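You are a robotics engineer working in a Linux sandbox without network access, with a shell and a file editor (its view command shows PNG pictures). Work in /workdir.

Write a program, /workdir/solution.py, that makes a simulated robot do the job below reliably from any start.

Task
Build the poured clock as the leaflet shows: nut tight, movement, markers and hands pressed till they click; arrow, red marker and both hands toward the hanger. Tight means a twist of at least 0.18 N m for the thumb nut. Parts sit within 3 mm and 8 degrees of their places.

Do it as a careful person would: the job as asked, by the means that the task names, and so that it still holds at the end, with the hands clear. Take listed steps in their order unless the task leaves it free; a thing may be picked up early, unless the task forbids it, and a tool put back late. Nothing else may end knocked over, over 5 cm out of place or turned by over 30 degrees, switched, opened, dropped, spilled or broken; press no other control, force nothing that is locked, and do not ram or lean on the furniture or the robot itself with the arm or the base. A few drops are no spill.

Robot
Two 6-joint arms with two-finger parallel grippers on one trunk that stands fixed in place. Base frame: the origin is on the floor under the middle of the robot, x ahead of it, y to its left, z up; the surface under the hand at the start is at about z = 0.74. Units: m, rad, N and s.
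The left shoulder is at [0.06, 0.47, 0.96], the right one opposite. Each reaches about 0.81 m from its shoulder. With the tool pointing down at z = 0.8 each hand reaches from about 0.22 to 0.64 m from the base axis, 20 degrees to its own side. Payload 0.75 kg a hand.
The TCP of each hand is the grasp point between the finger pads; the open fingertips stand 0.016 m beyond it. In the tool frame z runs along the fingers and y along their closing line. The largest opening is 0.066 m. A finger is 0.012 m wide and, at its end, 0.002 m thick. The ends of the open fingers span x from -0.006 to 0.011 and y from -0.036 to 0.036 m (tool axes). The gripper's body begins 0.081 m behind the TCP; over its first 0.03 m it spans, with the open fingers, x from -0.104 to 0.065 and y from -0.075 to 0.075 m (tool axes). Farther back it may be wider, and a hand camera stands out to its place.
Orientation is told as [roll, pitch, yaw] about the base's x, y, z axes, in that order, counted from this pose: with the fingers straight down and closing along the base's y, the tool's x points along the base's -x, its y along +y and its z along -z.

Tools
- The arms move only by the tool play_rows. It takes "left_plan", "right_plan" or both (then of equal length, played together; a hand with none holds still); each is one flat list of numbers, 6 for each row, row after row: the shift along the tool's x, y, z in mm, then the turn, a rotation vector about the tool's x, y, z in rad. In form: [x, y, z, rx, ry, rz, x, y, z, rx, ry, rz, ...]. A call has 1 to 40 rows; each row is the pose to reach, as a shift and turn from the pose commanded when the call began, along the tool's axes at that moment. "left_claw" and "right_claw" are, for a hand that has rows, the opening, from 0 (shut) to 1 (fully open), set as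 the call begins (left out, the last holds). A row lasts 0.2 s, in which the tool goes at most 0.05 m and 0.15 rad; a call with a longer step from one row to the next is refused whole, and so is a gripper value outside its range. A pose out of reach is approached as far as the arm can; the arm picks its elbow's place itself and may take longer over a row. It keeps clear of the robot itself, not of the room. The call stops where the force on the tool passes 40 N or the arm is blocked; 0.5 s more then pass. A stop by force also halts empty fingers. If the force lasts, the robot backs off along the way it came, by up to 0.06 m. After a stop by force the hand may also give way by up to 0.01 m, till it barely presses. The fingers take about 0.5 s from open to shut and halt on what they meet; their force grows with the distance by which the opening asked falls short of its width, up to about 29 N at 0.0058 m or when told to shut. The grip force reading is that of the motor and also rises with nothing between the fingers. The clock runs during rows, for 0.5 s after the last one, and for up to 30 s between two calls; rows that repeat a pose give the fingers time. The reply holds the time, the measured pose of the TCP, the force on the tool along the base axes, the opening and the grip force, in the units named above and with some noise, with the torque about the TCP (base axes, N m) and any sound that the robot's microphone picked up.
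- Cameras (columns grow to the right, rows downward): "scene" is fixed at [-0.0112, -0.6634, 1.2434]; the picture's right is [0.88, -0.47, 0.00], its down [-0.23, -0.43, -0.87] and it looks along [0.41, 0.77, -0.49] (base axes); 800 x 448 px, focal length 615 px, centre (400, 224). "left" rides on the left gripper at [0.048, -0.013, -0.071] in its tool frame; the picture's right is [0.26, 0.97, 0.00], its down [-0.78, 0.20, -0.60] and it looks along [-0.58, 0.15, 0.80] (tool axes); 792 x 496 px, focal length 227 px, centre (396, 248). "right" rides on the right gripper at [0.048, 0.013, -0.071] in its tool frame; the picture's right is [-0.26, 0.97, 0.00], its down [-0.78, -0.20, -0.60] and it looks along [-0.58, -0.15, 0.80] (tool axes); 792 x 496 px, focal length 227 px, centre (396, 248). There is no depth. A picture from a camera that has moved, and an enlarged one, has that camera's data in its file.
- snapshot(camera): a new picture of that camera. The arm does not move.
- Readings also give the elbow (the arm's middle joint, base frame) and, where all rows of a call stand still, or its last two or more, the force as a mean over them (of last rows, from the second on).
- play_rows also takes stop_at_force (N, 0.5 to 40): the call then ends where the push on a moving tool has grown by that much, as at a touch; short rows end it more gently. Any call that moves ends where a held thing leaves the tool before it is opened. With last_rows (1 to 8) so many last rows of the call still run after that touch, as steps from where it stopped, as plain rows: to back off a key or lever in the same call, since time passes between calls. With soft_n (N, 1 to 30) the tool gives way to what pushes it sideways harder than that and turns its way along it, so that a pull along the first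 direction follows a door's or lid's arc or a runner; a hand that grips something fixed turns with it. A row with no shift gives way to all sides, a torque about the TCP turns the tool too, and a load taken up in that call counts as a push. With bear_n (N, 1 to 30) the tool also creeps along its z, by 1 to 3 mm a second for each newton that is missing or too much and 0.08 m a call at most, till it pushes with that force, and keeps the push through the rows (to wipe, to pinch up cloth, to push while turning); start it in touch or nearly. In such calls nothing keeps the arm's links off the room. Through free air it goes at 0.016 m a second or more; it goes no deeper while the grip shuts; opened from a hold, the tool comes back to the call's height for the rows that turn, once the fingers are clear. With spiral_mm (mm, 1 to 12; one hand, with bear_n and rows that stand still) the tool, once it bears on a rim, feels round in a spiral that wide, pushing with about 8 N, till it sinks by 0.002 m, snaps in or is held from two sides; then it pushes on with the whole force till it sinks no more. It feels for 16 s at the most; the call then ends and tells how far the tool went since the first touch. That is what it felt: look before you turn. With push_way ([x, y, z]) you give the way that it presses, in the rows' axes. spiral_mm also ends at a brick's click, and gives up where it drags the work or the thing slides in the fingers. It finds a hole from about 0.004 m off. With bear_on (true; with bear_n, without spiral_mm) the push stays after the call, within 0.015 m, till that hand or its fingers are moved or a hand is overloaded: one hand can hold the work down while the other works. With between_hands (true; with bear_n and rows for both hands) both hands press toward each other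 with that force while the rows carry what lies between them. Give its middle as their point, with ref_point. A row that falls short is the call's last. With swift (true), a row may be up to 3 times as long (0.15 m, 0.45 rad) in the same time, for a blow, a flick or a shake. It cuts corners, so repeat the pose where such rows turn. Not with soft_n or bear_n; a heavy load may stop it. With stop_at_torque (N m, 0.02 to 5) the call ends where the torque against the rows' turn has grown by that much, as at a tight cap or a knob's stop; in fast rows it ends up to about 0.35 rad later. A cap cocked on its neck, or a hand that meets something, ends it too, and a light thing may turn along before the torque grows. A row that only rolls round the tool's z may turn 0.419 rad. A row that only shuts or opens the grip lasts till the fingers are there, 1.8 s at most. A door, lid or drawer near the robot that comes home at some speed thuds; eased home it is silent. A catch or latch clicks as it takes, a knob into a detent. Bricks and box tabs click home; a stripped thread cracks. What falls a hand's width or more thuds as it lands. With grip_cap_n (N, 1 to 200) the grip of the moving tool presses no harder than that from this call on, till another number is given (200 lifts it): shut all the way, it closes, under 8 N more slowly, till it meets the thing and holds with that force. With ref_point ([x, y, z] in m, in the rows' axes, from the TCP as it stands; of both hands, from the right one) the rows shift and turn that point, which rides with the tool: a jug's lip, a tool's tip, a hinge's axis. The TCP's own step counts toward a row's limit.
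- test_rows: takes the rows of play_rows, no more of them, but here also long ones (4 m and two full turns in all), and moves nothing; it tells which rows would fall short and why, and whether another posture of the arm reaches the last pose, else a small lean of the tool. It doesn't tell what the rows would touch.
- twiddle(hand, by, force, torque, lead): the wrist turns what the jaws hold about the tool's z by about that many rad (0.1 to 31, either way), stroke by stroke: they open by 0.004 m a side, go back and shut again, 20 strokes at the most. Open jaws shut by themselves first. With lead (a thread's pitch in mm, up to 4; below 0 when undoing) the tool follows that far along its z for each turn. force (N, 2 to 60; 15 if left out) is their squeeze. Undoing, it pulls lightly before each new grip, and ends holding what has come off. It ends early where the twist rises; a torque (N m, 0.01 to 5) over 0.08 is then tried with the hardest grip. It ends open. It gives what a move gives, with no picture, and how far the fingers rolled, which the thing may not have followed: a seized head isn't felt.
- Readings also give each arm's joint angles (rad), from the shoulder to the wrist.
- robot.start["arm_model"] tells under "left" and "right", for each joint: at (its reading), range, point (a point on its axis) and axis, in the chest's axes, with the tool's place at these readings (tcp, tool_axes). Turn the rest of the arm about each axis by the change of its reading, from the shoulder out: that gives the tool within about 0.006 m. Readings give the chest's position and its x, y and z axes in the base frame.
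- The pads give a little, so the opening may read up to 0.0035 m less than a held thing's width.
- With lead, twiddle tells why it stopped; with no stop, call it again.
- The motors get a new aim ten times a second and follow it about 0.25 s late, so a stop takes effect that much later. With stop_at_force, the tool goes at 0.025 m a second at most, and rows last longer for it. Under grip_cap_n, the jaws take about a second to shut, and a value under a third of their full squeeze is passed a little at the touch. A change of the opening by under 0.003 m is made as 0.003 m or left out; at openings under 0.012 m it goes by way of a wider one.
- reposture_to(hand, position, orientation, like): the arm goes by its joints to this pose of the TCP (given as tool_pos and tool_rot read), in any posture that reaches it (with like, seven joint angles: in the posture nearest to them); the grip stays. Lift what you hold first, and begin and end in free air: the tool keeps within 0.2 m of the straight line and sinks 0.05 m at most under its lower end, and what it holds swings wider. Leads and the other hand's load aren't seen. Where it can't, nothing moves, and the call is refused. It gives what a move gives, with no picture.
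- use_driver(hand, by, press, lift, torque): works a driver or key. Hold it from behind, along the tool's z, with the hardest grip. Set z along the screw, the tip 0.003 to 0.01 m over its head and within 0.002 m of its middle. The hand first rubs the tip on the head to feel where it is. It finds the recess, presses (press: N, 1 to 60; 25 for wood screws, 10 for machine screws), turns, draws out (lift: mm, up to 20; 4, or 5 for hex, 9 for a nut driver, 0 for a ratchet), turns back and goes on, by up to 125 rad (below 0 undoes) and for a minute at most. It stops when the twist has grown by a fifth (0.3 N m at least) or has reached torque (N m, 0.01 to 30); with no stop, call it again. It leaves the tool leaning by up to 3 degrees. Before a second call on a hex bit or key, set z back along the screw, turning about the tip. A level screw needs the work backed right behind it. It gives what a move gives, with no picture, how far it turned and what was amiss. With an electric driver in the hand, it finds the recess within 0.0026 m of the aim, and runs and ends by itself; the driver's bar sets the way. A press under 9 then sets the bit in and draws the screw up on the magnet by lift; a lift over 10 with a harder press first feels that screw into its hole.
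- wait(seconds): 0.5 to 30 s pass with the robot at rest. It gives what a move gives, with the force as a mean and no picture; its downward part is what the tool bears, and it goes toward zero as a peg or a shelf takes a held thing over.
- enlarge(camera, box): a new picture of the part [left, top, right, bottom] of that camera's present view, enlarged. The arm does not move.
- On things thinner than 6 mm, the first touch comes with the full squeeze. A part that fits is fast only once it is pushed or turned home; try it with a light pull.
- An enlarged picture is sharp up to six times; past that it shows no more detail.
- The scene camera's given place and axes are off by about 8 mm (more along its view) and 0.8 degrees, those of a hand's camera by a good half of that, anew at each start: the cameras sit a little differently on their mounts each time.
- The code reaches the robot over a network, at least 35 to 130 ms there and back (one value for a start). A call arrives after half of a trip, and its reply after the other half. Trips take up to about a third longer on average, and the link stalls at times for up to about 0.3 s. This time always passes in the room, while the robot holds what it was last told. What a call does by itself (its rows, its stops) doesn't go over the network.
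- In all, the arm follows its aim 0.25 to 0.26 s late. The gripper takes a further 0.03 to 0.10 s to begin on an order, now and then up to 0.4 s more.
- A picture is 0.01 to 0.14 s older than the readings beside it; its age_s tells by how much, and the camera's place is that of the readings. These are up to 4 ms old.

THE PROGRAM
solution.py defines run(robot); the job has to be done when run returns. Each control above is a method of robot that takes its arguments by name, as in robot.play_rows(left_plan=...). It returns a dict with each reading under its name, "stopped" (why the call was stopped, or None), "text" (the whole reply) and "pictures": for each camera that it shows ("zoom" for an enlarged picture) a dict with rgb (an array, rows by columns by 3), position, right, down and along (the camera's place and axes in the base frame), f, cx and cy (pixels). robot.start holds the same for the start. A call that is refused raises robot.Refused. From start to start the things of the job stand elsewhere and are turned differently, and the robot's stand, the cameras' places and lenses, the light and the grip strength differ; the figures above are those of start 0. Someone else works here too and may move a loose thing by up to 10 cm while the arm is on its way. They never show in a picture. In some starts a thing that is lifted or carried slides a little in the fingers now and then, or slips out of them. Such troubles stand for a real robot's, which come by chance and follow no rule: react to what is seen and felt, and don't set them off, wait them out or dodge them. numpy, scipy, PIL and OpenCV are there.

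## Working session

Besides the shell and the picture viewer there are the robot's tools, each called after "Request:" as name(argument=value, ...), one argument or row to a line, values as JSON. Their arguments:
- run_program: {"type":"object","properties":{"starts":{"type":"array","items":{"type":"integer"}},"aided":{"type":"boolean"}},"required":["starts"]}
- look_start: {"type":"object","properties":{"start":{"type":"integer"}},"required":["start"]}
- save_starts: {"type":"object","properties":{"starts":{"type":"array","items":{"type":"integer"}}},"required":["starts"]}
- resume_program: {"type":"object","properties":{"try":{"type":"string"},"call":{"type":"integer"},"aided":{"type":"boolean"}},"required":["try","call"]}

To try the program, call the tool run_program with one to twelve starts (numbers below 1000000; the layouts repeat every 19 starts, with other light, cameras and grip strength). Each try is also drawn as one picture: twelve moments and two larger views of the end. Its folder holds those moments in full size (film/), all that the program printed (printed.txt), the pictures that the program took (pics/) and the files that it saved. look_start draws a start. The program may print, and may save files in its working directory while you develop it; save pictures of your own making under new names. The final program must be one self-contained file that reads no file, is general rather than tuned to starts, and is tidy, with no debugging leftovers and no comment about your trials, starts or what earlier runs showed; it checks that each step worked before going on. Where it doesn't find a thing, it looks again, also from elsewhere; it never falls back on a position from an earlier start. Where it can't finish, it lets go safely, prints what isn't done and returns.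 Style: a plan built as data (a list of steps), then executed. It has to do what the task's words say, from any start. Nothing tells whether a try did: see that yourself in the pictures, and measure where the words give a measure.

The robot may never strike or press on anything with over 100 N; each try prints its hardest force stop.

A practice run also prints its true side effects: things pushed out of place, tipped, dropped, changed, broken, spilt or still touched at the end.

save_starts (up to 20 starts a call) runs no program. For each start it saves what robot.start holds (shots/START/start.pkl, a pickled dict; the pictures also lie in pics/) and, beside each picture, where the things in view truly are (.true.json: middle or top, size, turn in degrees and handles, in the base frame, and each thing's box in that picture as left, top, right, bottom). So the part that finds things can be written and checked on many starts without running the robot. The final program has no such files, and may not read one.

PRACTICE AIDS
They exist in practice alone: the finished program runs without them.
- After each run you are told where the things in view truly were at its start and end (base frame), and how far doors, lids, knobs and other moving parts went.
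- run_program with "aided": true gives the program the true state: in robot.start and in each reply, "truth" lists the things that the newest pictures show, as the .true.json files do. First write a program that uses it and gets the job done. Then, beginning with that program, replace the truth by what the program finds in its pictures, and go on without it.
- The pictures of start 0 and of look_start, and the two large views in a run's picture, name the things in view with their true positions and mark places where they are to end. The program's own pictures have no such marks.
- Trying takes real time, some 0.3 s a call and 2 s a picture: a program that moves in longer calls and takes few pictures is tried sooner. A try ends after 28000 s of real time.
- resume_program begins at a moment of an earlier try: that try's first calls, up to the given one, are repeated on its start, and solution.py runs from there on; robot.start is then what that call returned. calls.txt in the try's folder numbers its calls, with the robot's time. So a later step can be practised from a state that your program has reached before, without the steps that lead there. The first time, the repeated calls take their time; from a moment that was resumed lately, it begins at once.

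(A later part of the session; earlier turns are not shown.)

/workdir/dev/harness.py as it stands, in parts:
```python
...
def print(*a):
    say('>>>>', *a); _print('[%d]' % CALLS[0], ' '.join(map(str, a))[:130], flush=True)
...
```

Request:
run_program(
  starts=[111,112,113,114,115,116,117,118,119,120,121,123],
)

```text
start 111: the program ran to its end; ended at 842 s after 644 calls; force stops 0; side effects: none; picture: runs/066_start111/film.png
truly, at the start (base frame, m): clock case middle [0.393, 0.017, 0.753], turned -83.0 degrees; poured dial middle [0.466, 0.374, 0.792], turned -95.0 degrees; rubber washer middle [0.447, -0.14, 0.754], turned 90.0 degrees; clock movement middle [0.309, 0.389, 0.771], turned -95.0 degrees; thumb nut middle [0.575, -0.115, 0.744], turned 90.0 degrees; twelve marker middle [0.292, -0.241, 0.75], turned 90.0 degrees; hour marker middle [0.342, -0.293, 0.75], turned 90.0 degrees; hour marker middle [0.292, -0.137, 0.75], turned 90.0 degrees; quarter marker middle [0.342, -0.189, 0.75], turned 90.0 degrees; hour marker middle [0.392, -0.241, 0.75], turned 90.0 degrees; hour marker middle [0.292, -0.293, 0.75], turned 90.0 degrees; quarter marker middle [0.392, -0.137, 0.75], turned 90.0 degrees; hour marker middle [0.292, -0.189, 0.75], turned 90.0 degrees; hour marker middle [0.342, -0.241, 0.75], turned 90.0 degrees; quarter marker middle [0.392, -0.293, 0.75], turned 90.0 degrees; hour marker middle [0.342, -0.137, 0.75], turned 90.0 degrees
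truly, at the end (base frame, m): clock case middle [0.351, 0.031, 0.753], turned -58.0 degrees; poured dial middle [0.331, 0.018, 0.77], turned -59.0 degrees; rubber washer middle [0.331, 0.019, 0.774], turned 72.0 degrees; clock movement middle [0.327, 0.016, 0.775], turned -58.0 degrees; thumb nut middle [0.331, 0.019, 0.78], turned 85.0 degrees; twelve marker middle [0.397, 0.059, 0.778], turned 40.0 degrees; hour marker middle [0.399, -0.019, 0.778], turned 49.0 degrees; hour marker middle [0.262, 0.056, 0.778], turned 100.0 degrees; quarter marker middle [0.264, -0.022, 0.778], turned 90.0 degrees; hour marker middle [0.293, -0.05, 0.778], turned 79.0 degrees; hour marker middle [0.332, -0.059, 0.778], turned 89.0 degrees; quarter marker middle [0.29, 0.085, 0.778], turned 91.0 degrees; hour marker middle [0.368, 0.087, 0.778], turned 39.0 degrees; hour marker middle [0.409, 0.02, 0.778], turned 40.0 degrees; quarter marker middle [0.371, -0.048, 0.778], turned 90.0 degrees; hour marker middle [0.329, 0.096, 0.778], turned 50.0 degrees
lay the dial on the case: stopped in row 8 (left hand): the held thing left the tool; the commanded pose is now the measured one
lay the dial on the case: stopped in row 15 (left hand): the held thing left the tool; the commanded pose is now the measured one
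lay the dial on the case: stopped in row 11 (left hand): the held thing left the tool; the commanded pose is now the measured one
The clock is built.

start 112: the program ran to its end; ended at 821 s after 636 calls; force stops 0; side effects: none; picture: runs/066_start112/film.png
truly, at the start (base frame, m): clock case middle [0.451, 0.099, 0.753], turned -108.0 degrees; poured dial middle [0.473, 0.342, 0.792], turned -89.0 degrees; rubber washer middle [0.492, -0.127, 0.754], turned 88.0 degrees; clock movement middle [0.315, 0.339, 0.771], turned -89.0 degrees; thumb nut middle [0.644, -0.147, 0.744], turned -69.0 degrees; twelve marker middle [0.334, -0.224, 0.75], turned 88.0 degrees; hour marker middle [0.383, -0.277, 0.75], turned 88.0 degrees; hour marker middle [0.337, -0.12, 0.75], turned 88.0 degrees; quarter marker middle [0.386, -0.173, 0.75], turned 88.0 degrees; hour marker middle [0.434, -0.227, 0.75], turned 88.0 degrees; hour marker middle [0.333, -0.276, 0.75], turned 88.0 degrees; quarter marker middle [0.437, -0.123, 0.75], turned 88.0 degrees; hour marker middle [0.336, -0.172, 0.75], turned 88.0 degrees; hour marker middle [0.384, -0.225, 0.75], turned 88.0 degrees; quarter marker middle [0.433, -0.279, 0.75], turned 88.0 degrees; hour marker middle [0.387, -0.121, 0.75], turned 88.0 degrees
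truly, at the end (base frame, m): clock case middle [0.362, 0.035, 0.753], turned -62.0 degrees; poured dial middle [0.342, 0.024, 0.77], turned -61.0 degrees; rubber washer middle [0.342, 0.024, 0.774], turned 83.0 degrees; clock movement middle [0.337, 0.022, 0.775], turned -62.0 degrees; thumb nut middle [0.341, 0.024, 0.78], turned -89.0 degrees; twelve marker middle [0.41, 0.061, 0.778], turned 48.0 degrees; hour marker middle [0.34, -0.054, 0.778], turned 90.0 degrees; hour marker middle [0.275, 0.064, 0.778], turned 85.0 degrees; quarter marker middle [0.273, -0.014, 0.778], turned 119.0 degrees; hour marker middle [0.301, -0.043, 0.778], turned 78.0 degrees; hour marker middle [0.408, -0.017, 0.778], turned 30.0 degrees; quarter marker middle [0.304, 0.092, 0.778], turned 98.0 degrees; hour marker middle [0.382, 0.09, 0.778], turned 50.0 degrees; hour marker middle [0.419, 0.022, 0.778], turned 46.0 degrees; quarter marker middle [0.379, -0.045, 0.778], turned 88.0 degrees; hour marker middle [0.344, 0.102, 0.778], turned 146.0 degrees
press the movement into the case: the movement is no longer where it was
press on the white marker at 10: the white marker is no longer where it was
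The clock is built.

start 113: the program ran to its end; ended at 845 s after 638 calls; force stops 0; side effects: none; picture: runs/066_start113/film.png
truly, at the start (base frame, m): clock case middle [0.418, 0.173, 0.753], turned 59.0 degrees; poured dial middle [0.513, 0.481, 0.792], turned -80.0 degrees; rubber washer middle [0.489, -0.087, 0.754], turned 90.0 degrees; clock movement middle [0.357, 0.455, 0.771], turned -80.0 degrees; thumb nut middle [0.547, -0.071, 0.748], turned 75.0 degrees; twelve marker middle [0.334, -0.188, 0.75], turned 90.0 degrees; hour marker middle [0.384, -0.24, 0.75], turned 90.0 degrees; hour marker middle [0.334, -0.084, 0.75], turned 90.0 degrees; quarter marker middle [0.384, -0.136, 0.75], turned 90.0 degrees; hour marker middle [0.434, -0.188, 0.75], turned 90.0 degrees; hour marker middle [0.334, -0.24, 0.75], turned 90.0 degrees; quarter marker middle [0.434, -0.084, 0.75], turned 90.0 degrees; hour marker middle [0.334, -0.136, 0.75], turned 90.0 degrees; hour marker middle [0.384, -0.188, 0.75], turned 90.0 degrees; quarter marker middle [0.434, -0.24, 0.75], turned 90.0 degrees; hour marker middle [0.384, -0.084, 0.75], turned 90.0 degrees
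truly, at the end (base frame, m): clock case middle [0.352, 0.072, 0.753], turned -70.0 degrees; poured dial middle [0.331, 0.063, 0.77], turned -69.0 degrees; rubber washer middle [0.33, 0.063, 0.774], turned 84.0 degrees; clock movement middle [0.326, 0.062, 0.775], turned -70.0 degrees; thumb nut middle [0.33, 0.064, 0.78], turned 54.0 degrees; twelve marker middle [0.403, 0.091, 0.778], turned -123.0 degrees; hour marker middle [0.319, -0.014, 0.778], turned 92.0 degrees; hour marker middle [0.342, 0.14, 0.778], turned 150.0 degrees; quarter marker middle [0.258, 0.035, 0.778], turned 121.0 degrees; hour marker middle [0.282, 0.002, 0.778], turned 69.0 degrees; hour marker middle [0.392, 0.014, 0.778], turned 154.0 degrees; quarter marker middle [0.302, 0.136, 0.778], turned 80.0 degrees; hour marker middle [0.379, 0.124, 0.778], turned 152.0 degrees; hour marker middle [0.408, 0.051, 0.778], turned 64.0 degrees; quarter marker middle [0.359, -0.01, 0.778], turned 91.0 degrees; hour marker middle [0.27, 0.112, 0.778], turned 90.0 degrees
press on the red marker: the red marker is not in its place
The clock is built.

start 114: the program ran to its end; ended at 846 s after 622 calls; force stops 0; side effects: none; picture: runs/066_start114/film.png
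truly, at the start (base frame, m): clock case middle [0.39, 0.11, 0.753], turned -78.0 degrees; poured dial middle [0.447, 0.382, 0.792], turned -81.0 degrees; rubber washer middle [0.442, -0.126, 0.754], turned 89.0 degrees; clock movement middle [0.291, 0.356, 0.771], turned -81.0 degrees; thumb nut middle [0.496, -0.149, 0.748], turned -31.0 degrees; twelve marker middle [0.286, -0.224, 0.75], turned 89.0 degrees; hour marker middle [0.335, -0.277, 0.75], turned 89.0 degrees; hour marker middle [0.287, -0.12, 0.75], turned 89.0 degrees; quarter marker middle [0.336, -0.173, 0.75], turned 89.0 degrees; hour marker middle [0.386, -0.226, 0.75], turned 89.0 degrees; hour marker middle [0.285, -0.276, 0.75], turned 89.0 degrees; quarter marker middle [0.387, -0.122, 0.75], turned 89.0 degrees; hour marker middle [0.286, -0.172, 0.75], turned 89.0 degrees; hour marker middle [0.336, -0.225, 0.75], turned 89.0 degrees; quarter marker middle [0.385, -0.278, 0.75], turned 89.0 degrees; hour marker middle [0.337, -0.121, 0.75], turned 89.0 degrees
truly, at the end (base frame, m): clock case middle [0.361, 0.035, 0.753], turned -69.0 degrees; poured dial middle [0.339, 0.026, 0.77], turned -69.0 degrees; rubber washer middle [0.339, 0.026, 0.774], turned 40.0 degrees; clock movement middle [0.334, 0.024, 0.775], turned -69.0 degrees; thumb nut middle [0.339, 0.026, 0.78], turned -86.0 degrees; twelve marker middle [0.412, 0.054, 0.778], turned 38.0 degrees; hour marker middle [0.4, -0.023, 0.778], turned 91.0 degrees; hour marker middle [0.278, 0.074, 0.778], turned 89.0 degrees; quarter marker middle [0.266, -0.003, 0.778], turned 105.0 degrees; hour marker middle [0.29, -0.035, 0.778], turned 68.0 degrees; hour marker middle [0.327, -0.052, 0.778], turned 79.0 degrees; quarter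 marker middle [0.311, 0.098, 0.778], turned 69.0 degrees; hour marker middle [0.388, 0.087, 0.778], turned 39.0 degrees; hour marker middle [0.416, 0.014, 0.778], turned 38.0 degrees; quarter marker middle [0.368, -0.047, 0.778], turned 90.0 degrees; hour marker middle [0.351, 0.103, 0.778], turned 49.0 degrees
press the movement into the case: stopped in row 5 (left hand): the held thing left the tool; the commanded pose is now the measured one
slip on the washer: stopped in row 3 (right hand): the held thing left the tool; the commanded pose is now the measured one
slip on the washer: the rubber washer is no longer where it was
The clock is built.

start 115: the program ran to its end; ended at 718 s after 546 calls; force stops 0; side effects: none; picture: runs/066_start115/film.png
truly, at the start (base frame, m): clock case middle [0.443, 0.038, 0.753], turned 33.0 degrees; poured dial middle [0.488, 0.299, 0.792], turned -89.0 degrees; rubber washer middle [0.494, -0.189, 0.754], turned 89.0 degrees; clock movement middle [0.33, 0.295, 0.771], turned -89.0 degrees; thumb nut middle [0.727, -0.268, 0.744], turned -110.0 degrees; twelve marker middle [0.337, -0.287, 0.75], turned 89.0 degrees; hour marker middle [0.386, -0.34, 0.75], turned 89.0 degrees; hour marker middle [0.339, -0.183, 0.75], turned 89.0 degrees; quarter marker middle [0.388, -0.236, 0.75], turned 89.0 degrees; hour marker middle [0.437, -0.289, 0.75], turned 89.0 degrees; hour marker middle [0.336, -0.339, 0.75], turned 89.0 degrees; quarter marker middle [0.439, -0.185, 0.75], turned 89.0 degrees; hour marker middle [0.338, -0.235, 0.75], turned 89.0 degrees; hour marker middle [0.387, -0.288, 0.75], turned 89.0 degrees; quarter marker middle [0.436, -0.341, 0.75], turned 89.0 degrees;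 hour marker middle [0.389, -0.184, 0.75], turned 89.0 degrees
truly, at the end (base frame, m): clock case middle [0.345, -0.015, 0.753], turned -65.0 degrees; poured dial middle [0.324, -0.026, 0.769], turned -64.0 degrees; rubber washer middle [0.325, -0.025, 0.774], turned 80.0 degrees; clock movement middle [0.32, -0.028, 0.775], turned -64.0 degrees; thumb nut middle [0.324, -0.025, 0.78], turned -123.0 degrees; twelve marker middle [0.395, 0.008, 0.778], turned 39.0 degrees; hour marker middle [0.319, -0.103, 0.778], turned 88.0 degrees; hour marker middle [0.33, 0.052, 0.778], turned 58.0 degrees; quarter marker middle [0.254, -0.06, 0.778], turned 98.0 degrees; hour marker middle [0.28, -0.09, 0.778], turned 90.0 degrees; hour marker middle [0.389, -0.07, 0.778], turned 88.0 degrees; quarter marker middle [0.291, 0.045, 0.778], turned 88.0 degrees; hour marker middle [0.368, 0.039, 0.778], turned 48.0 degrees; hour marker middle [0.402, -0.032, 0.778], turned 90.0 degrees; quarter marker middle [0.358, -0.096, 0.778], turned 90.0 degrees; hour marker middle [0.26, 0.018, 0.778], turned 89.0 degrees
The clock is built.

start 116: the program ran to its end; ended at 895 s after 724 calls; force stops 0; side effects: none; picture: runs/066_start116/film.png
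truly, at the start (base frame, m): clock case middle [0.499, 0.133, 0.753], turned -158.0 degrees; poured dial middle [0.479, 0.463, 0.792], turned -93.0 degrees; rubber washer middle [0.502, -0.084, 0.754], turned 90.0 degrees; clock movement middle [0.321, 0.473, 0.771], turned -93.0 degrees; thumb nut middle [0.59, -0.119, 0.748], turned 136.0 degrees; twelve marker middle [0.347, -0.186, 0.75], turned 90.0 degrees; hour marker middle [0.398, -0.238, 0.75], turned 90.0 degrees; hour marker middle [0.347, -0.082, 0.75], turned 90.0 degrees; quarter marker middle [0.397, -0.134, 0.75], turned 90.0 degrees; hour marker middle [0.447, -0.185, 0.75], turned 90.0 degrees; hour marker middle [0.348, -0.238, 0.75], turned 90.0 degrees; quarter marker middle [0.447, -0.081, 0.75], turned 90.0 degrees; hour marker middle [0.347, -0.134, 0.75], turned 90.0 degrees; hour marker middle [0.397, -0.186, 0.75], turned 90.0 degrees; quarter marker middle [0.448, -0.237, 0.75], turned 90.0 degrees; hour marker middle [0.397, -0.082, 0.75], turned 90.0 degrees
truly, at the end (base frame, m): clock case middle [0.358, 0.08, 0.753], turned -67.0 degrees; poured dial middle [0.336, 0.071, 0.77], turned -66.0 degrees; rubber washer middle [0.336, 0.071, 0.774], turned 81.0 degrees; clock movement middle [0.332, 0.069, 0.775], turned -67.0 degrees; thumb nut middle [0.336, 0.071, 0.78], turned 138.0 degrees; twelve marker middle [0.407, 0.103, 0.778], turned 63.0 degrees; hour marker middle [0.329, -0.007, 0.778], turned 86.0 degrees; hour marker middle [0.344, 0.148, 0.778], turned 152.0 degrees; quarter marker middle [0.265, 0.038, 0.778], turned 121.0 degrees; hour marker middle [0.291, 0.007, 0.778], turned 69.0 degrees; hour marker middle [0.4, 0.025, 0.778], turned 40.0 degrees; quarter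 marker middle [0.304, 0.142, 0.778], turned 81.0 degrees; hour marker middle [0.382, 0.134, 0.778], turned 153.0 degrees; hour marker middle [0.414, 0.063, 0.778], turned 61.0 degrees; quarter marker middle [0.368, 0.0, 0.778], turned 90.0 degrees; hour marker middle [0.273, 0.116, 0.778], turned 101.0 degrees
lay the dial on the case: stopped in row 4 (left hand): the held thing left the tool; the commanded pose is now the measured one
lay the dial on the case: stopped in row 10 (left hand): the held thing left the tool; the commanded pose is now the measured one
lay the dial on the case: stopped in row 7 (left hand): the held thing left the tool; the commanded pose is now the measured one
lay the dial on the case: the fingers meet something on their way down
The clock is built.

start 117: the program ran to its end; ended at 809 s after 617 calls; force stops 0; side effects: none; picture: runs/066_start117/film.png
truly, at the start (base frame, m): clock case middle [0.371, 0.112, 0.753], turned 135.0 degrees; poured dial middle [0.472, 0.413, 0.792], turned -94.0 degrees; rubber washer middle [0.44, -0.096, 0.754], turned 92.0 degrees; clock movement middle [0.314, 0.423, 0.771], turned -94.0 degrees; thumb nut middle [0.615, -0.159, 0.744], turned -64.0 degrees; twelve marker middle [0.288, -0.202, 0.75], turned 92.0 degrees; hour marker middle [0.339, -0.252, 0.75], turned 92.0 degrees; hour marker middle [0.285, -0.098, 0.75], turned 92.0 degrees; quarter marker middle [0.336, -0.148, 0.75], turned 92.0 degrees; hour marker middle [0.388, -0.199, 0.75], turned 92.0 degrees; hour marker middle [0.289, -0.254, 0.75], turned 92.0 degrees; quarter marker middle [0.385, -0.095, 0.75], turned 92.0 degrees; hour marker middle [0.286, -0.15, 0.75], turned 92.0 degrees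; hour marker middle [0.338, -0.2, 0.75], turned 92.0 degrees; quarter marker middle [0.389, -0.251, 0.75], turned 92.0 degrees; hour marker middle [0.335, -0.096, 0.75], turned 92.0 degrees
truly, at the end (base frame, m): clock case middle [0.341, 0.074, 0.753], turned -61.0 degrees; poured dial middle [0.321, 0.062, 0.77], turned -60.0 degrees; rubber washer middle [0.32, 0.062, 0.774], turned 102.0 degrees; clock movement middle [0.316, 0.061, 0.775], turned -61.0 degrees; thumb nut middle [0.32, 0.063, 0.78], turned -80.0 degrees; twelve marker middle [0.388, 0.101, 0.778], turned 56.0 degrees; hour marker middle [0.388, 0.023, 0.778], turned 40.0 degrees; hour marker middle [0.253, 0.101, 0.778], turned 53.0 degrees; quarter marker middle [0.253, 0.023, 0.778], turned 123.0 degrees; hour marker middle [0.282, -0.005, 0.778], turned 81.0 degrees; hour marker middle [0.321, -0.016, 0.778], turned 90.0 degrees; quarter marker middle [0.282, 0.13, 0.778], turned 74.0 degrees; hour marker middle [0.36, 0.13, 0.778], turned 162.0 degrees; hour marker middle [0.399, 0.062, 0.778], turned 50.0 degrees; quarter marker middle [0.36, -0.005, 0.778], turned 93.0 degrees; hour marker middle [0.321, 0.14, 0.778], turned 151.0 degrees
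tighten the thumb nut: the nut slides out of the fingers
tighten the thumb nut: the nut slides out of the fingers
The clock is built.

start 118: the program ran to its end; ended at 809 s after 629 calls; force stops 0; side effects: none; picture: runs/066_start118/film.png
truly, at the start (base frame, m): clock case middle [0.438, 0.118, 0.753], turned -166.0 degrees; poured dial middle [0.455, 0.415, 0.792], turned -98.0 degrees; rubber washer middle [0.437, -0.069, 0.754], turned 93.0 degrees; clock movement middle [0.298, 0.437, 0.771], turned -98.0 degrees; thumb nut middle [0.577, -0.1, 0.744], turned 131.0 degrees; twelve marker middle [0.287, -0.177, 0.75], turned 93.0 degrees; hour marker middle [0.34, -0.227, 0.75], turned 93.0 degrees; hour marker middle [0.282, -0.073, 0.75], turned 93.0 degrees; quarter marker middle [0.335, -0.123, 0.75], turned 93.0 degrees; hour marker middle [0.387, -0.172, 0.75], turned 93.0 degrees; hour marker middle [0.29, -0.229, 0.75], turned 93.0 degrees; quarter marker middle [0.382, -0.068, 0.75], turned 93.0 degrees; hour marker middle [0.285, -0.125, 0.75], turned 93.0 degrees; hour marker middle [0.337, -0.175, 0.75], turned 93.0 degrees; quarter marker middle [0.39, -0.224, 0.75], turned 93.0 degrees; hour marker middle [0.332, -0.071, 0.75], turned 93.0 degrees
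truly, at the end (base frame, m): clock case middle [0.36, 0.086, 0.753], turned -62.0 degrees; poured dial middle [0.338, 0.074, 0.77], turned -63.0 degrees; rubber washer middle [0.339, 0.074, 0.774], turned 86.0 degrees; clock movement middle [0.335, 0.072, 0.775], turned -62.0 degrees; thumb nut middle [0.339, 0.075, 0.78], turned 138.0 degrees; twelve marker middle [0.408, 0.11, 0.778], turned 53.0 degrees; hour marker middle [0.404, 0.032, 0.778], turned 40.0 degrees; hour marker middle [0.273, 0.116, 0.778], turned 51.0 degrees; quarter marker middle [0.303, 0.144, 0.778], turned 164.0 degrees; hour marker middle [0.296, 0.009, 0.778], turned 73.0 degrees; hour marker middle [0.335, -0.004, 0.778], turned 91.0 degrees; quarter marker middle [0.269, 0.038, 0.778], turned 139.0 degrees; hour marker middle [0.261, 0.078, 0.778], turned 101.0 degrees; hour marker middle [0.416, 0.071, 0.778], turned 52.0 degrees; quarter marker middle [0.374, 0.005, 0.778], turned 94.0 degrees; hour marker middle [0.342, 0.152, 0.778], turned 155.0 degrees
press on the brass marker at 9: the brass marker is no longer where it was
The clock is built.

start 119: the program ran to its end; ended at 778 s after 624 calls; force stops 0; side effects: none; picture: runs/066_start119/film.png
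truly, at the start (base frame, m): clock case middle [0.384, 0.145, 0.753], turned -54.0 degrees; poured dial middle [0.44, 0.417, 0.792], turned -94.0 degrees; rubber washer middle [0.447, -0.09, 0.754], turned 90.0 degrees; clock movement middle [0.283, 0.427, 0.771], turned -94.0 degrees; thumb nut middle [0.636, -0.156, 0.744], turned -94.0 degrees; twelve marker middle [0.292, -0.191, 0.75], turned 90.0 degrees; hour marker middle [0.342, -0.243, 0.75], turned 90.0 degrees; hour marker middle [0.292, -0.087, 0.75], turned 90.0 degrees; quarter marker middle [0.342, -0.139, 0.75], turned 90.0 degrees; hour marker middle [0.392, -0.191, 0.75], turned 90.0 degrees; hour marker middle [0.292, -0.243, 0.75], turned 90.0 degrees; quarter marker middle [0.392, -0.087, 0.75], turned 90.0 degrees; hour marker middle [0.292, -0.139, 0.75], turned 90.0 degrees; hour marker middle [0.342, -0.191, 0.75], turned 90.0 degrees; quarter marker middle [0.392, -0.243, 0.75], turned 90.0 degrees; hour marker middle [0.342, -0.087, 0.75], turned 90.0 degrees
truly, at the end (base frame, m): clock case middle [0.34, 0.073, 0.753], turned -62.0 degrees; poured dial middle [0.319, 0.062, 0.77], turned -62.0 degrees; rubber washer middle [0.319, 0.062, 0.774], turned 94.0 degrees; clock movement middle [0.315, 0.06, 0.775], turned -62.0 degrees; thumb nut middle [0.319, 0.062, 0.78], turned -64.0 degrees; twelve marker middle [0.388, 0.098, 0.778], turned 52.0 degrees; hour marker middle [0.385, 0.02, 0.778], turned 50.0 degrees; hour marker middle [0.253, 0.103, 0.778], turned 78.0 degrees; quarter marker middle [0.25, 0.025, 0.778], turned 121.0 degrees; hour marker middle [0.277, -0.004, 0.778], turned 79.0 degrees; hour marker middle [0.316, -0.016, 0.778], turned 91.0 degrees; quarter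 marker middle [0.282, 0.131, 0.778], turned 71.0 degrees; hour marker middle [0.36, 0.128, 0.778], turned 162.0 degrees; hour marker middle [0.397, 0.059, 0.778], turned 50.0 degrees; quarter marker middle [0.355, -0.007, 0.778], turned 90.0 degrees; hour marker middle [0.322, 0.14, 0.778], turned 152.0 degrees
The clock is built.

start 120: the program ran to its end; ended at 679 s after 549 calls; force stops 0; side effects: none; picture: runs/066_start120/film.png
truly, at the start (base frame, m): clock case middle [0.435, 0.031, 0.753], turned 53.0 degrees; poured dial middle [0.481, 0.302, 0.792], turned -86.0 degrees; rubber washer middle [0.488, -0.214, 0.754], turned 92.0 degrees; clock movement middle [0.323, 0.292, 0.771], turned -86.0 degrees; thumb nut middle [0.726, -0.256, 0.744], turned -140.0 degrees; twelve marker middle [0.337, -0.321, 0.75], turned 92.0 degrees; hour marker middle [0.389, -0.371, 0.75], turned 92.0 degrees; hour marker middle [0.333, -0.217, 0.75], turned 92.0 degrees; quarter marker middle [0.385, -0.267, 0.75], turned 92.0 degrees; hour marker middle [0.437, -0.317, 0.75], turned 92.0 degrees; hour marker middle [0.339, -0.373, 0.75], turned 92.0 degrees; quarter marker middle [0.433, -0.213, 0.75], turned 92.0 degrees; hour marker middle [0.335, -0.269, 0.75], turned 92.0 degrees; hour marker middle [0.387, -0.319, 0.75], turned 92.0 degrees; quarter marker middle [0.439, -0.369, 0.75], turned 92.0 degrees; hour marker middle [0.383, -0.215, 0.75], turned 92.0 degrees
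truly, at the end (base frame, m): clock case middle [0.359, -0.004, 0.753], turned -58.0 degrees; poured dial middle [0.339, -0.017, 0.77], turned -59.0 degrees; rubber washer middle [0.339, -0.017, 0.774], turned 93.0 degrees; clock movement middle [0.335, -0.019, 0.775], turned -58.0 degrees; thumb nut middle [0.339, -0.017, 0.78], turned -179.0 degrees; twelve marker middle [0.406, 0.024, 0.778], turned 43.0 degrees; hour marker middle [0.341, -0.095, 0.778], turned 92.0 degrees; hour marker middle [0.337, 0.061, 0.778], turned 61.0 degrees; quarter marker middle [0.273, -0.057, 0.778], turned 130.0 degrees; hour marker middle [0.302, -0.085, 0.778], turned 92.0 degrees; hour marker middle [0.408, -0.054, 0.778], turned 92.0 degrees; quarter marker middle [0.299, 0.05, 0.778], turned 101.0 degrees; hour marker middle [0.377, 0.052, 0.778], turned 56.0 degrees; hour marker middle [0.417, -0.015, 0.778], turned 74.0 degrees; quarter marker middle [0.38, -0.083, 0.778], turned 93.0 degrees; hour marker middle [0.271, 0.021, 0.778], turned 93.0 degrees
The clock is built.

start 121: the program ran to its end; ended at 736 s after 592 calls; force stops 0; side effects: none; picture: runs/066_start121/film.png
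truly, at the start (base frame, m): clock case middle [0.4, 0.126, 0.753], turned -55.0 degrees; poured dial middle [0.457, 0.434, 0.792], turned -77.0 degrees; rubber washer middle [0.447, -0.09, 0.754], turned 90.0 degrees; clock movement middle [0.303, 0.397, 0.771], turned -77.0 degrees; thumb nut middle [0.572, -0.064, 0.744], turned -118.0 degrees; twelve marker middle [0.292, -0.191, 0.75], turned 90.0 degrees; hour marker middle [0.342, -0.243, 0.75], turned 90.0 degrees; hour marker middle [0.292, -0.087, 0.75], turned 90.0 degrees; quarter marker middle [0.342, -0.139, 0.75], turned 90.0 degrees; hour marker middle [0.392, -0.191, 0.75], turned 90.0 degrees; hour marker middle [0.292, -0.243, 0.75], turned 90.0 degrees; quarter marker middle [0.392, -0.087, 0.75], turned 90.0 degrees; hour marker middle [0.292, -0.139, 0.75], turned 90.0 degrees; hour marker middle [0.342, -0.191, 0.75], turned 90.0 degrees; quarter marker middle [0.392, -0.243, 0.75], turned 90.0 degrees; hour marker middle [0.342, -0.087, 0.75], turned 90.0 degrees
truly, at the end (base frame, m): clock case middle [0.338, 0.078, 0.753], turned -58.0 degrees; poured dial middle [0.318, 0.065, 0.77], turned -57.0 degrees; rubber washer middle [0.318, 0.065, 0.774], turned 85.0 degrees; clock movement middle [0.314, 0.063, 0.775], turned -58.0 degrees; thumb nut middle [0.318, 0.065, 0.78], turned -178.0 degrees; twelve marker middle [0.384, 0.107, 0.778], turned 61.0 degrees; hour marker middle [0.387, 0.029, 0.778], turned 39.0 degrees; hour marker middle [0.249, 0.101, 0.778], turned 59.0 degrees; quarter marker middle [0.252, 0.023, 0.778], turned 111.0 degrees; hour marker middle [0.282, -0.004, 0.778], turned 72.0 degrees; hour marker middle [0.322, -0.013, 0.778], turned 90.0 degrees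; quarter marker middle [0.276, 0.131, 0.778], turned 72.0 degrees; hour marker middle [0.354, 0.134, 0.778], turned 153.0 degrees; hour marker middle [0.396, 0.069, 0.778], turned 50.0 degrees; quarter marker middle [0.36, -0.001, 0.778], turned 91.0 degrees; hour marker middle [0.314, 0.143, 0.778], turned 160.0 degrees
The clock is built.

start 123: the program ran to its end; ended at 821 s after 599 calls; force stops 0; side effects: none; picture: runs/066_start123/film.png
truly, at the start (base frame, m): clock case middle [0.413, 0.138, 0.753], turned -113.0 degrees; poured dial middle [0.464, 0.422, 0.792], turned -83.0 degrees; rubber washer middle [0.447, -0.09, 0.754], turned 90.0 degrees; clock movement middle [0.307, 0.403, 0.771], turned -83.0 degrees; thumb nut middle [0.671, -0.161, 0.744], turned 158.0 degrees; twelve marker middle [0.292, -0.191, 0.75], turned 90.0 degrees; hour marker middle [0.342, -0.243, 0.75], turned 90.0 degrees; hour marker middle [0.292, -0.087, 0.75], turned 90.0 degrees; quarter marker middle [0.342, -0.139, 0.75], turned 90.0 degrees; hour marker middle [0.392, -0.191, 0.75], turned 90.0 degrees; hour marker middle [0.292, -0.243, 0.75], turned 90.0 degrees; quarter marker middle [0.392, -0.087, 0.75], turned 90.0 degrees; hour marker middle [0.292, -0.139, 0.75], turned 90.0 degrees; hour marker middle [0.342, -0.191, 0.75], turned 90.0 degrees; quarter marker middle [0.392, -0.243, 0.75], turned 90.0 degrees; hour marker middle [0.342, -0.087, 0.75], turned 90.0 degrees
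truly, at the end (base frame, m): clock case middle [0.348, 0.063, 0.753], turned -65.0 degrees; poured dial middle [0.326, 0.053, 0.77], turned -66.0 degrees; rubber washer middle [0.326, 0.053, 0.774], turned 96.0 degrees; clock movement middle [0.322, 0.051, 0.775], turned -65.0 degrees; thumb nut middle [0.326, 0.053, 0.78], turned 171.0 degrees; twelve marker middle [0.397, 0.085, 0.778], turned 51.0 degrees; hour marker middle [0.389, 0.007, 0.778], turned 40.0 degrees; hour marker middle [0.263, 0.099, 0.778], turned 82.0 degrees; quarter marker middle [0.255, 0.022, 0.778], turned 121.0 degrees; hour marker middle [0.28, -0.01, 0.778], turned 67.0 degrees; hour marker middle [0.318, -0.024, 0.778], turned 90.0 degrees; quarter marker middle [0.294, 0.125, 0.778], turned 71.0 degrees; hour marker middle [0.372, 0.116, 0.778], turned 150.0 degrees; hour marker middle [0.404, 0.045, 0.778], turned 51.0 degrees; quarter marker middle [0.358, -0.018, 0.778], turned 92.0 degrees; hour marker middle [0.334, 0.131, 0.778], turned 152.0 degrees
The clock is built.
```

```bash
cd /workdir && cmp solution.py solution_clean_v9.py && echo same && for d in runs/066_start*; do echo "$d: $(ls $d/pics/*.png | sort -V | tail -1) | $(tail -1 $d/printed.txt)"; done; cat mont.py; python3 mont.py pics/m066.png 4 0.6 $(for d in runs/066_start*; do ls $d/pics/*.png | sort -V | tail -1; done)
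```

```text
same
runs/066_start111: runs/066_start111/pics/697_zoom.png | The clock is built.
runs/066_start112: runs/066_start112/pics/686_zoom.png | The clock is built.
runs/066_start113: runs/066_start113/pics/689_zoom.png | The clock is built.
runs/066_start114: runs/066_start114/pics/674_zoom.png | The clock is built.
runs/066_start115: runs/066_start115/pics/593_zoom.png | The clock is built.
runs/066_start116: runs/066_start116/pics/776_zoom.png | The clock is built.
runs/066_start117: runs/066_start117/pics/666_zoom.png | The clock is built.
runs/066_start118: runs/066_start118/pics/679_zoom.png | The clock is built.
runs/066_start119: runs/066_start119/pics/674_zoom.png | The clock is built.
runs/066_start120: runs/066_start120/pics/596_zoom.png | The clock is built.
runs/066_start121: runs/066_start121/pics/642_zoom.png | The clock is built.
runs/066_start123: runs/066_start123/pics/650_zoom.png | The clock is built.
import sys
from PIL import Image, ImageDraw
# mont.py out cols scale files...
out,cols,sc=sys.argv[1],int(sys.argv[2]),float(sys.argv[3]); fs=sys.argv[4:]
ims=[Image.open(f).convert('RGB') for f in fs]
w=int(max(i.width for i in ims)*sc); h=int(max(i.height for i in ims)*sc)
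W=Image.new('RGB',(cols*w,((len(ims)+cols-1)//cols)*h))
for k,(i,f) in enumerate(zip(ims,fs)):
    i=i.resize((int(i.width*sc),int(i.height*sc)),Image.LANCZOS); d=ImageDraw.Draw(i); d.text((3,3),f.split('/')[-1],fill=(255,0,255))
    W.paste(i,((k%cols)*w,(k//cols)*h))
W.save(out)
```

View /workdir/pics/m066.png

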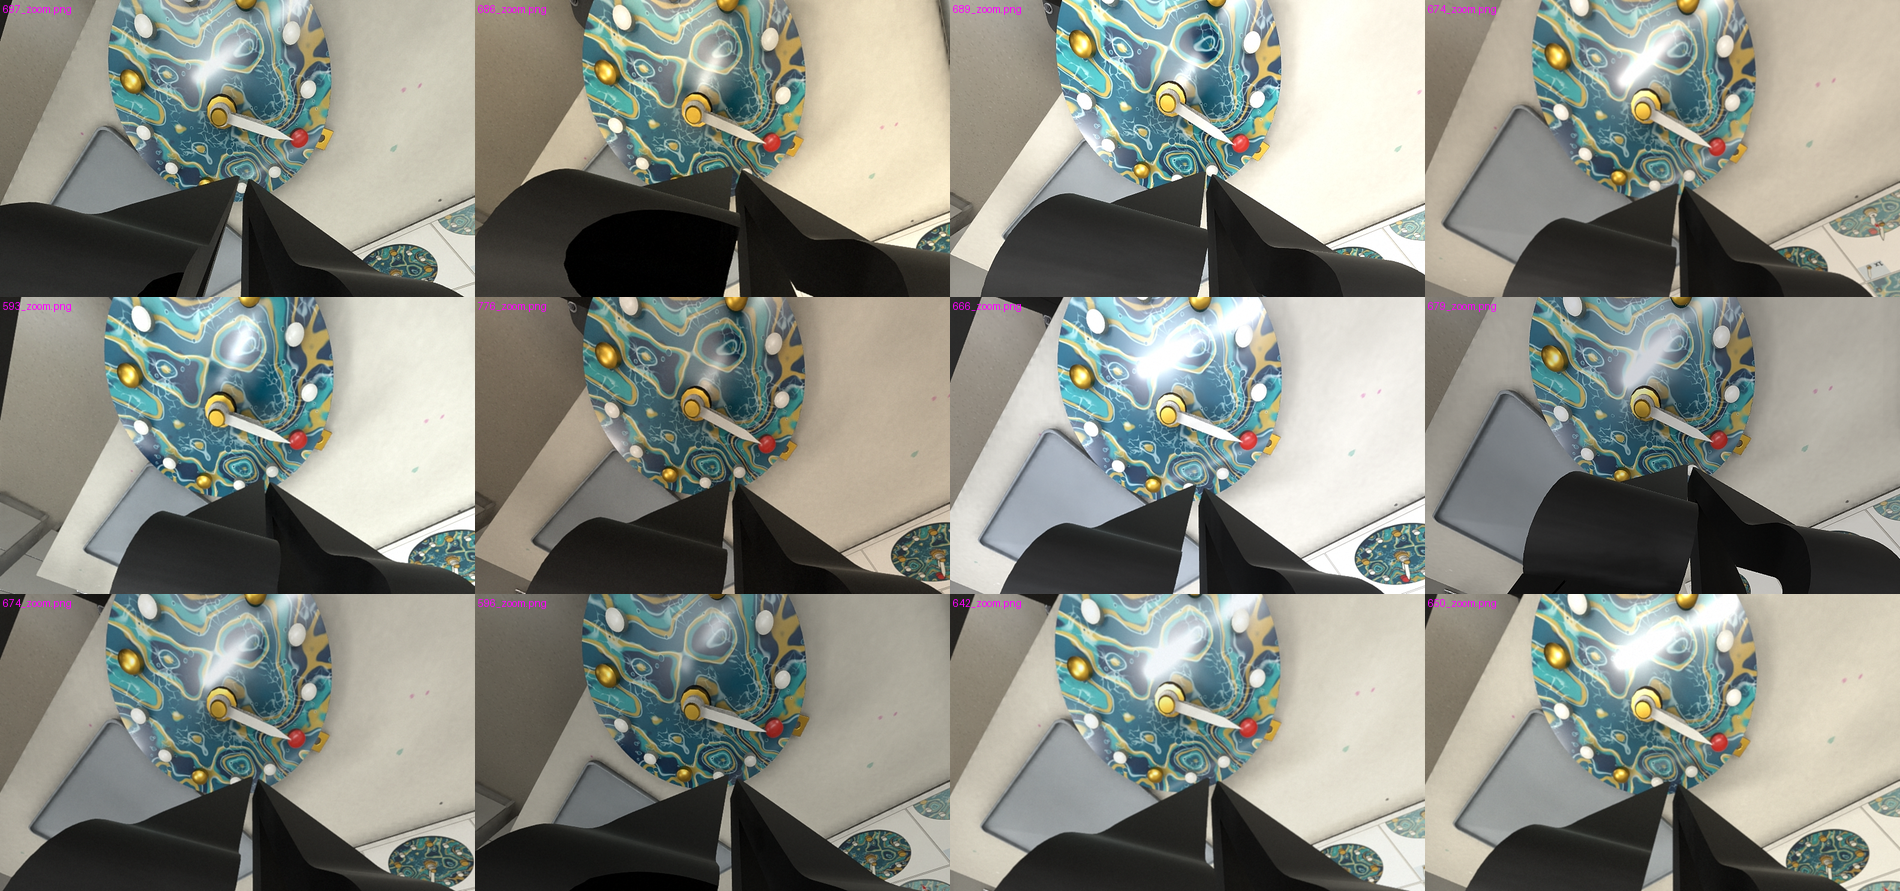

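```bash
cd /workdir && ls runs/066_start117 && cat runs/066_start117/printed.txt && sed -n '1,4p' runs/066_start117/calls.txt | cut -c1-300 && grep -n 'stop_at_torque' runs/066_start117/calls.txt | cut -c1-220 | head -30
```

```text
calls.txt
film
film.png
pics
printed.txt
solution.py
tighten the thumb nut: the nut slides out of the fingers
tighten the thumb nut: the nut slides out of the fingers
The clock is built.
1 1.2 s reposture_to
2 3.5 s play_rows
3 4.3 s reposture_to
4 6.9 s play_rows
```

View /workdir/runs/066_start117/film.png

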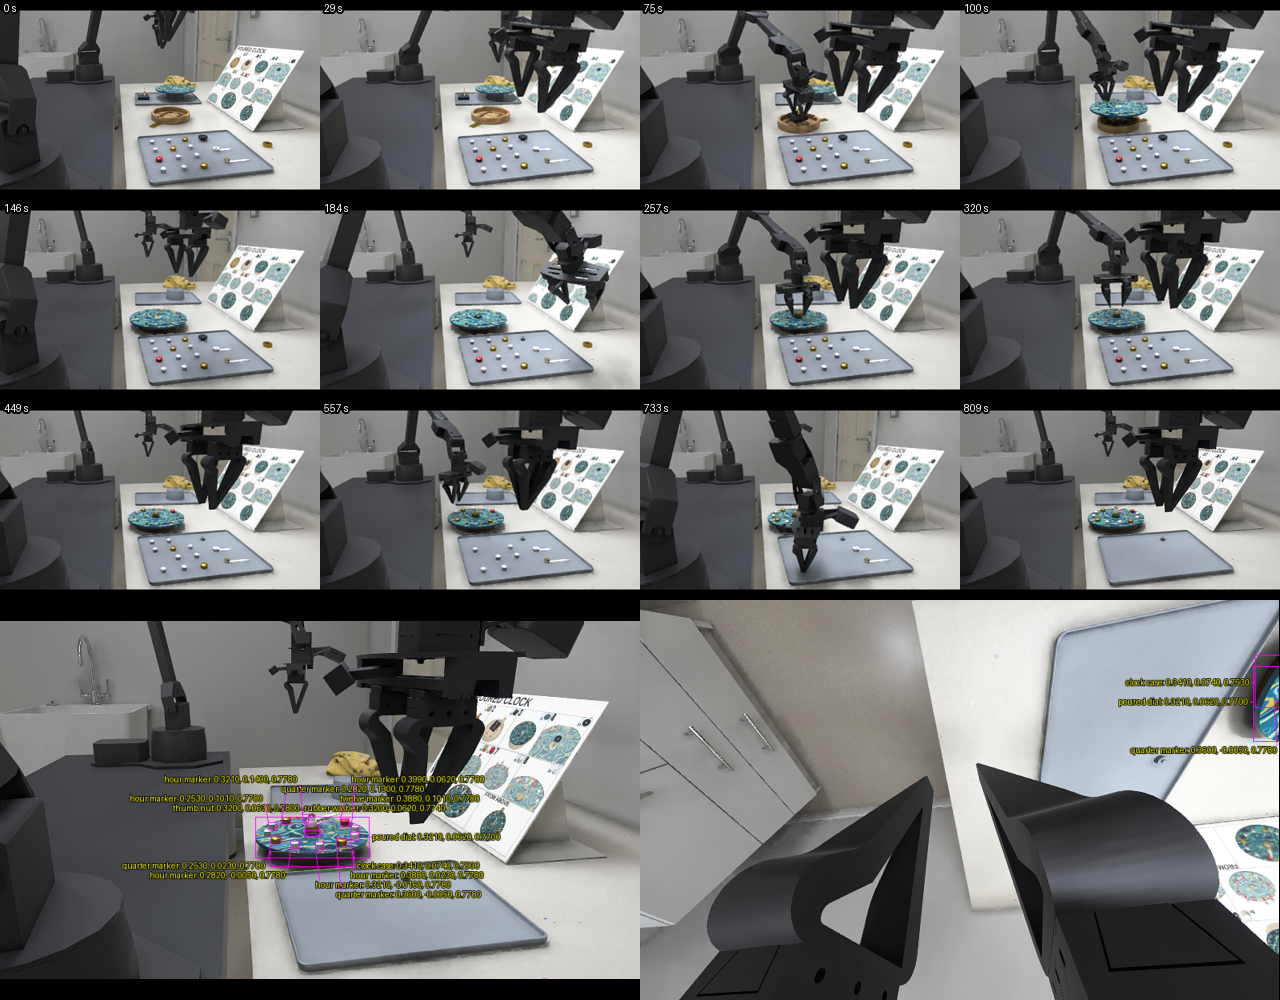

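```bash
cd /workdir && awk '$2>225 && $2<400 {printf "%s:%s(%.1f)%s ", $1, $2, $2-p, substr($4,1,3)} {p=$2}' runs/066_start117/calls.txt | fold -w 200; echo; tail -25 runs/061_start109/solution.py; cat runs/061_start109/log.txt | cut -c1-200 | tail -25
```

```text
156:225.3(1.0)pla 157:226.1(0.8)pla 158:230.2(4.1)pla 159:231.0(0.8)pla 160:234.3(3.3)pla 161:234.4(0.1)enl 162:235.5(1.1)pla 163:236.4(0.9)pla 164:237.8(1.4)pla 165:238.6(0.8)pla 166:241.9(3.3)pla 16
7:242.7(0.8)pla 168:246.1(3.4)pla 169:246.1(0.0)enl 170:247.3(1.2)pla 171:248.3(1.0)pla 172:249.1(0.8)pla 173:252.4(3.3)pla 174:253.7(1.3)pla 175:257.1(3.4)pla 176:257.1(0.0)enl 177:258.2(1.1)pla 178:
259.1(0.9)pla 179:259.9(0.8)pla 180:264.9(5.0)pla 181:266.2(1.3)pla 182:269.5(3.3)pla 183:269.6(0.1)enl 184:270.7(1.1)pla 185:271.6(0.9)pla 186:272.4(0.8)pla 187:275.8(3.4)pla 188:277.1(1.3)pla 189:28
0.4(3.3)pla 190:280.5(0.1)enl 191:281.6(1.1)pla 192:282.3(0.7)pla 193:283.1(0.8)pla 194:283.9(0.8)pla 195:285.0(1.1)pla 196:285.8(0.8)pla 197:294.5(8.7)pla 198:295.3(0.8)rep 199:296.6(1.3)pla 200:299.
9(3.3)pla 201:300.0(0.1)enl 202:301.1(1.1)pla 203:302.1(1.0)pla 204:302.8(0.7)pla 205:303.9(1.1)pla 206:304.6(0.7)rep 207:305.4(0.8)pla 208:306.1(0.7)pla 209:307.1(1.0)pla 210:308.8(1.7)pla 211:314.2(
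5.4)pla 212:314.2(0.0)enl 213:320.3(6.1)pla 214:320.4(0.1)enl 215:321.9(1.5)pla 216:322.8(0.9)pla 217:324.1(1.3)pla 218:324.9(0.8)pla 219:325.9(1.0)pla 220:326.6(0.7)rep 221:327.4(0.8)pla 222:328.4(1.
0)pla 223:329.1(0.7)pla 224:329.9(0.8)pla 225:330.7(0.8)pla 226:331.4(0.7)pla 227:332.4(1.0)pla 228:334.0(1.6)pla 229:338.6(4.6)pla 230:338.6(0.0)enl 231:344.7(6.1)pla 232:344.7(0.0)enl 233:346.3(1.6)
pla 234:347.0(0.7)pla 235:348.0(1.0)pla 236:348.8(0.8)pla 237:349.9(1.1)pla 238:350.6(0.7)rep 239:351.4(0.8)pla 240:352.2(0.8)pla 241:353.0(0.8)pla 242:353.8(0.8)pla 243:354.8(1.0)pla 244:355.7(0.9)pl
a 245:362.2(6.5)pla 246:367.8(5.6)pla 247:367.8(0.0)enl 248:368.9(1.1)pla 249:369.6(0.7)pla 250:370.4(0.8)pla 251:371.3(0.9)pla 252:374.3(3.0)pla 253:374.4(0.1)enl 254:375.4(1.0)pla 255:375.5(0.1)enl 
256:376.5(1.0)pla 257:377.3(0.8)pla 258:378.1(0.8)pla 259:378.8(0.7)pla 260:379.6(0.8)pla 261:380.5(0.9)pla 262:381.4(0.9)pla 263:382.1(0.7)pla 264:382.9(0.8)pla 265:383.9(1.0)pla 266:384.8(0.9)pla 26
7:386.0(1.2)pla 268:386.1(0.1)enl 269:387.2(1.1)pla 270:388.2(1.0)pla 271:389.2(1.0)pla 272:389.2(0.0)enl 273:390.3(1.1)pla 274:391.1(0.8)pla 275:391.9(0.8)pla 276:392.6(0.7)pla 277:393.7(1.1)pla 278:
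394.5(0.8)pla 279:395.4(0.9)pla 280:396.4(1.0)pla 
    def cost(o):
        log = pickle.load(open('/workdir/runs/%s/log.pkl' % o[0], 'rb')); r = [l for l in log if l[0] <= o[1] and 'clock' in l[3]][-1][3]
        return sum(np.abs(np.array(r[k]) - robot.start[k]).sum() for k in ('left_joint angles', 'right_joint angles') if k in r and k in robot.start) + 0.01 * abs(r['clock'] - robot.start['clock'])
    return min(options, key=cost)
def experiment(robot):
    LIMIT[0] = 1400
    run, ck = ('060_start109', 206) if abs(robot.start['clock'] - 313) < 3 else ('060_start102', 210)
    cell = restore(robot, run, ck); LAST['cell'] = cell
    arm = cell.left
    def show(what):
        r = LAST['reply']; arm.look(cell.dial[:3, 3], 0.055)
        n, m, w = truth('nut'), truth('movement'), truth('washer')
        say('  %-10s j6 %.2f z %.1f w %.1f Fz %.1f T %.2f | nut %s mov %s washer %s rel %s' % (what, arm.joints[5], (apply(arm.tool, TIPS) - cell.dial[:3, 3])[2] / MM, arm.opening / MM,
            r['left_force'][2], r['left_ft_torque'][2], n and n[0][1], m and m[0][1], w and w[0][1], n and m and (n[0][1] - m[0][1]) % 360))
    for force, sense in ((0, 1), (6, 1), (10, 1), (14, 1), (18, 1), (6, -1), (10, -1), (14, -1), (14, -1), (10, -1), (14, 1), (14, 1), (14, 1), (14, 1), (14, 1)):
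        nut = look_at_nut(cell, arm, 4 * MM)
        goal = shifted(arm.tool, nut + 5.5 * MM * UP - apply(arm.tool, TIPS))
        arm.move(goal, pace=0.012, opening=0.036); arm.settle(goal, TIPS, 1 * MM, 0.8 * MM)
        arm.grip(0, grip_cap_n=FULL_GRIP)
        say('TRIAL', force, sense)
        arm.push(TIPS, force); show('pushed')
        for _ in range(3):
            arm.roll(0.1 * sense); show('rolled')
        arm.push(TIPS, 0, opening=0.036)
        arm.move(raised(arm.tool, 0.02), pace=0.02)
[395 446s]     dial [335.3  86.4 769.6] h-10.6 t0.2 | [-0.1  0.   0.1] mm [ 0.   0.  -0.1] deg n217
[395 446s]    spot thumb nut [ 0.3 -0.7  0. ] mm [ 0.2  0.1 -2.6] deg q0.81 | true thumb nut [0.339, 0.094] h-7 t0 z[0.776, 0.785]
[395 446s]    nut [ 0.3 -0.7  4. ] twist 0.07
[399 450s] TRIAL 14 1
[401 451s]   pushed     j6 1.49 z 7.8 w 24.8 Fz 18.7 T 0.05 | nut -97.0 mov -98.0 washer 73.0 rel 1.0
[403 452s]   rolled     j6 1.39 z 5.9 w 24.2 Fz 15.8 T 0.00 | nut -97.0 mov -98.0 washer 73.0 rel 1.0
[405 453s]   rolled     j6 1.30 z 5.0 w 23.5 Fz 14.4 T 0.06 | nut -97.0 mov -98.0 washer 73.0 rel 1.0
[407 454s]   rolled     j6 1.21 z 4.7 w 23.3 Fz 13.2 T 0.32 | nut -97.0 mov -98.0 washer 73.0 rel 1.0
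[410 456s]     dial [335.9  86.  769.4] h-10.5 t0.3 | [ 0.6 -0.4 -0.2] mm [0.1 0.  0.1] deg n229
[410 456s]    spot thumb nut [ 0.3 -0.6  0.1] mm [ 0.2 -0.1 -2.4] deg q0.79 | true thumb nut [0.339, 0.094] h-7 t0 z[0.776, 0.785]
[410 456s]    nut [ 0.3 -0.6  4.1] twist 0.01
[414 461s] TRIAL 14 1
[416 462s]   pushed     j6 1.20 z 9.1 w 23.1 Fz 17.7 T 0.10 | nut -97.0 mov -98.0 washer 73.0 rel 1.0
[418 463s]   rolled     j6 1.12 z 7.7 w 23.4 Fz 15.7 T 0.56 | nut -97.0 mov -99.0 washer 73.0 rel 2.0
[420 464s]   rolled     j6 1.02 z 6.4 w 24.1 Fz 14.5 T 0.46 | nut -98.0 mov -99.0 washer 73.0 rel 1.0
[422 465s]   rolled     j6 0.92 z 4.9 w 24.6 Fz 15.6 T 0.47 | nut -99.0 mov -99.0 washer 73.0 rel 0.0
[425 467s]     dial [335.9  85.8 769.6] h-10.7 t0.2 | [-0.  -0.2  0.2] mm [-0.1 -0.1 -0.2] deg n218
[425 467s]    spot thumb nut [ 0.3 -0.6 -0. ] mm [ 0.1 -0.1  0.9] deg q0.80 | true thumb nut [0.339, 0.094] h-9 t0 z[0.776, 0.785]
[425 467s]    nut [ 0.3 -0.6  4. ] twist 0.02
[430 472s] TRIAL 14 1
[432 473s]   pushed     j6 0.92 z 10.8 w 24.5 Fz 18.1 T 0.07 | nut -99.0 mov -99.0 washer 73.0 rel 0.0
[434 474s]   rolled     j6 0.83 z 9.8 w 24.9 Fz 15.8 T 0.32 | nut -99.0 mov -99.0 washer 73.0 rel 0.0
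[436 475s]   rolled     j6 0.73 z 8.3 w 24.9 Fz 13.7 T 0.25 | nut -99.0 mov -99.0 washer 73.0 rel 0.0
[438 476s]   rolled     j6 0.62 z 7.1 w 24.6 Fz 12.7 T 0.13 | nut -99.0 mov -99.0 washer 73.0 rel 0.0
[440 479s] >>>> end; sim 479 real 361 s
```

```bash
cd /workdir && cat > dev/twist_probe.py <<'E'
def run(robot):
    def show(what, r):
        print(what, 'torque z', r['left_ft_torque'][2], 'width', r['left_width'], 'Fz', r['left_force'][2], 'j6', r['left_joint angles'][6])
    show('last nip step', robot.start)
    show('opened', robot.play_rows(left_plan=[0, 0, -12, 0, 0, 0] * 3, left_claw=0.6))
    for _ in range(4):
        show('free roll', robot.play_rows(left_plan=[0, 0, 0, 0, 0, 0.1]))
E
cp dev/twist_probe.py solution.py
```

```text
(no output)
```

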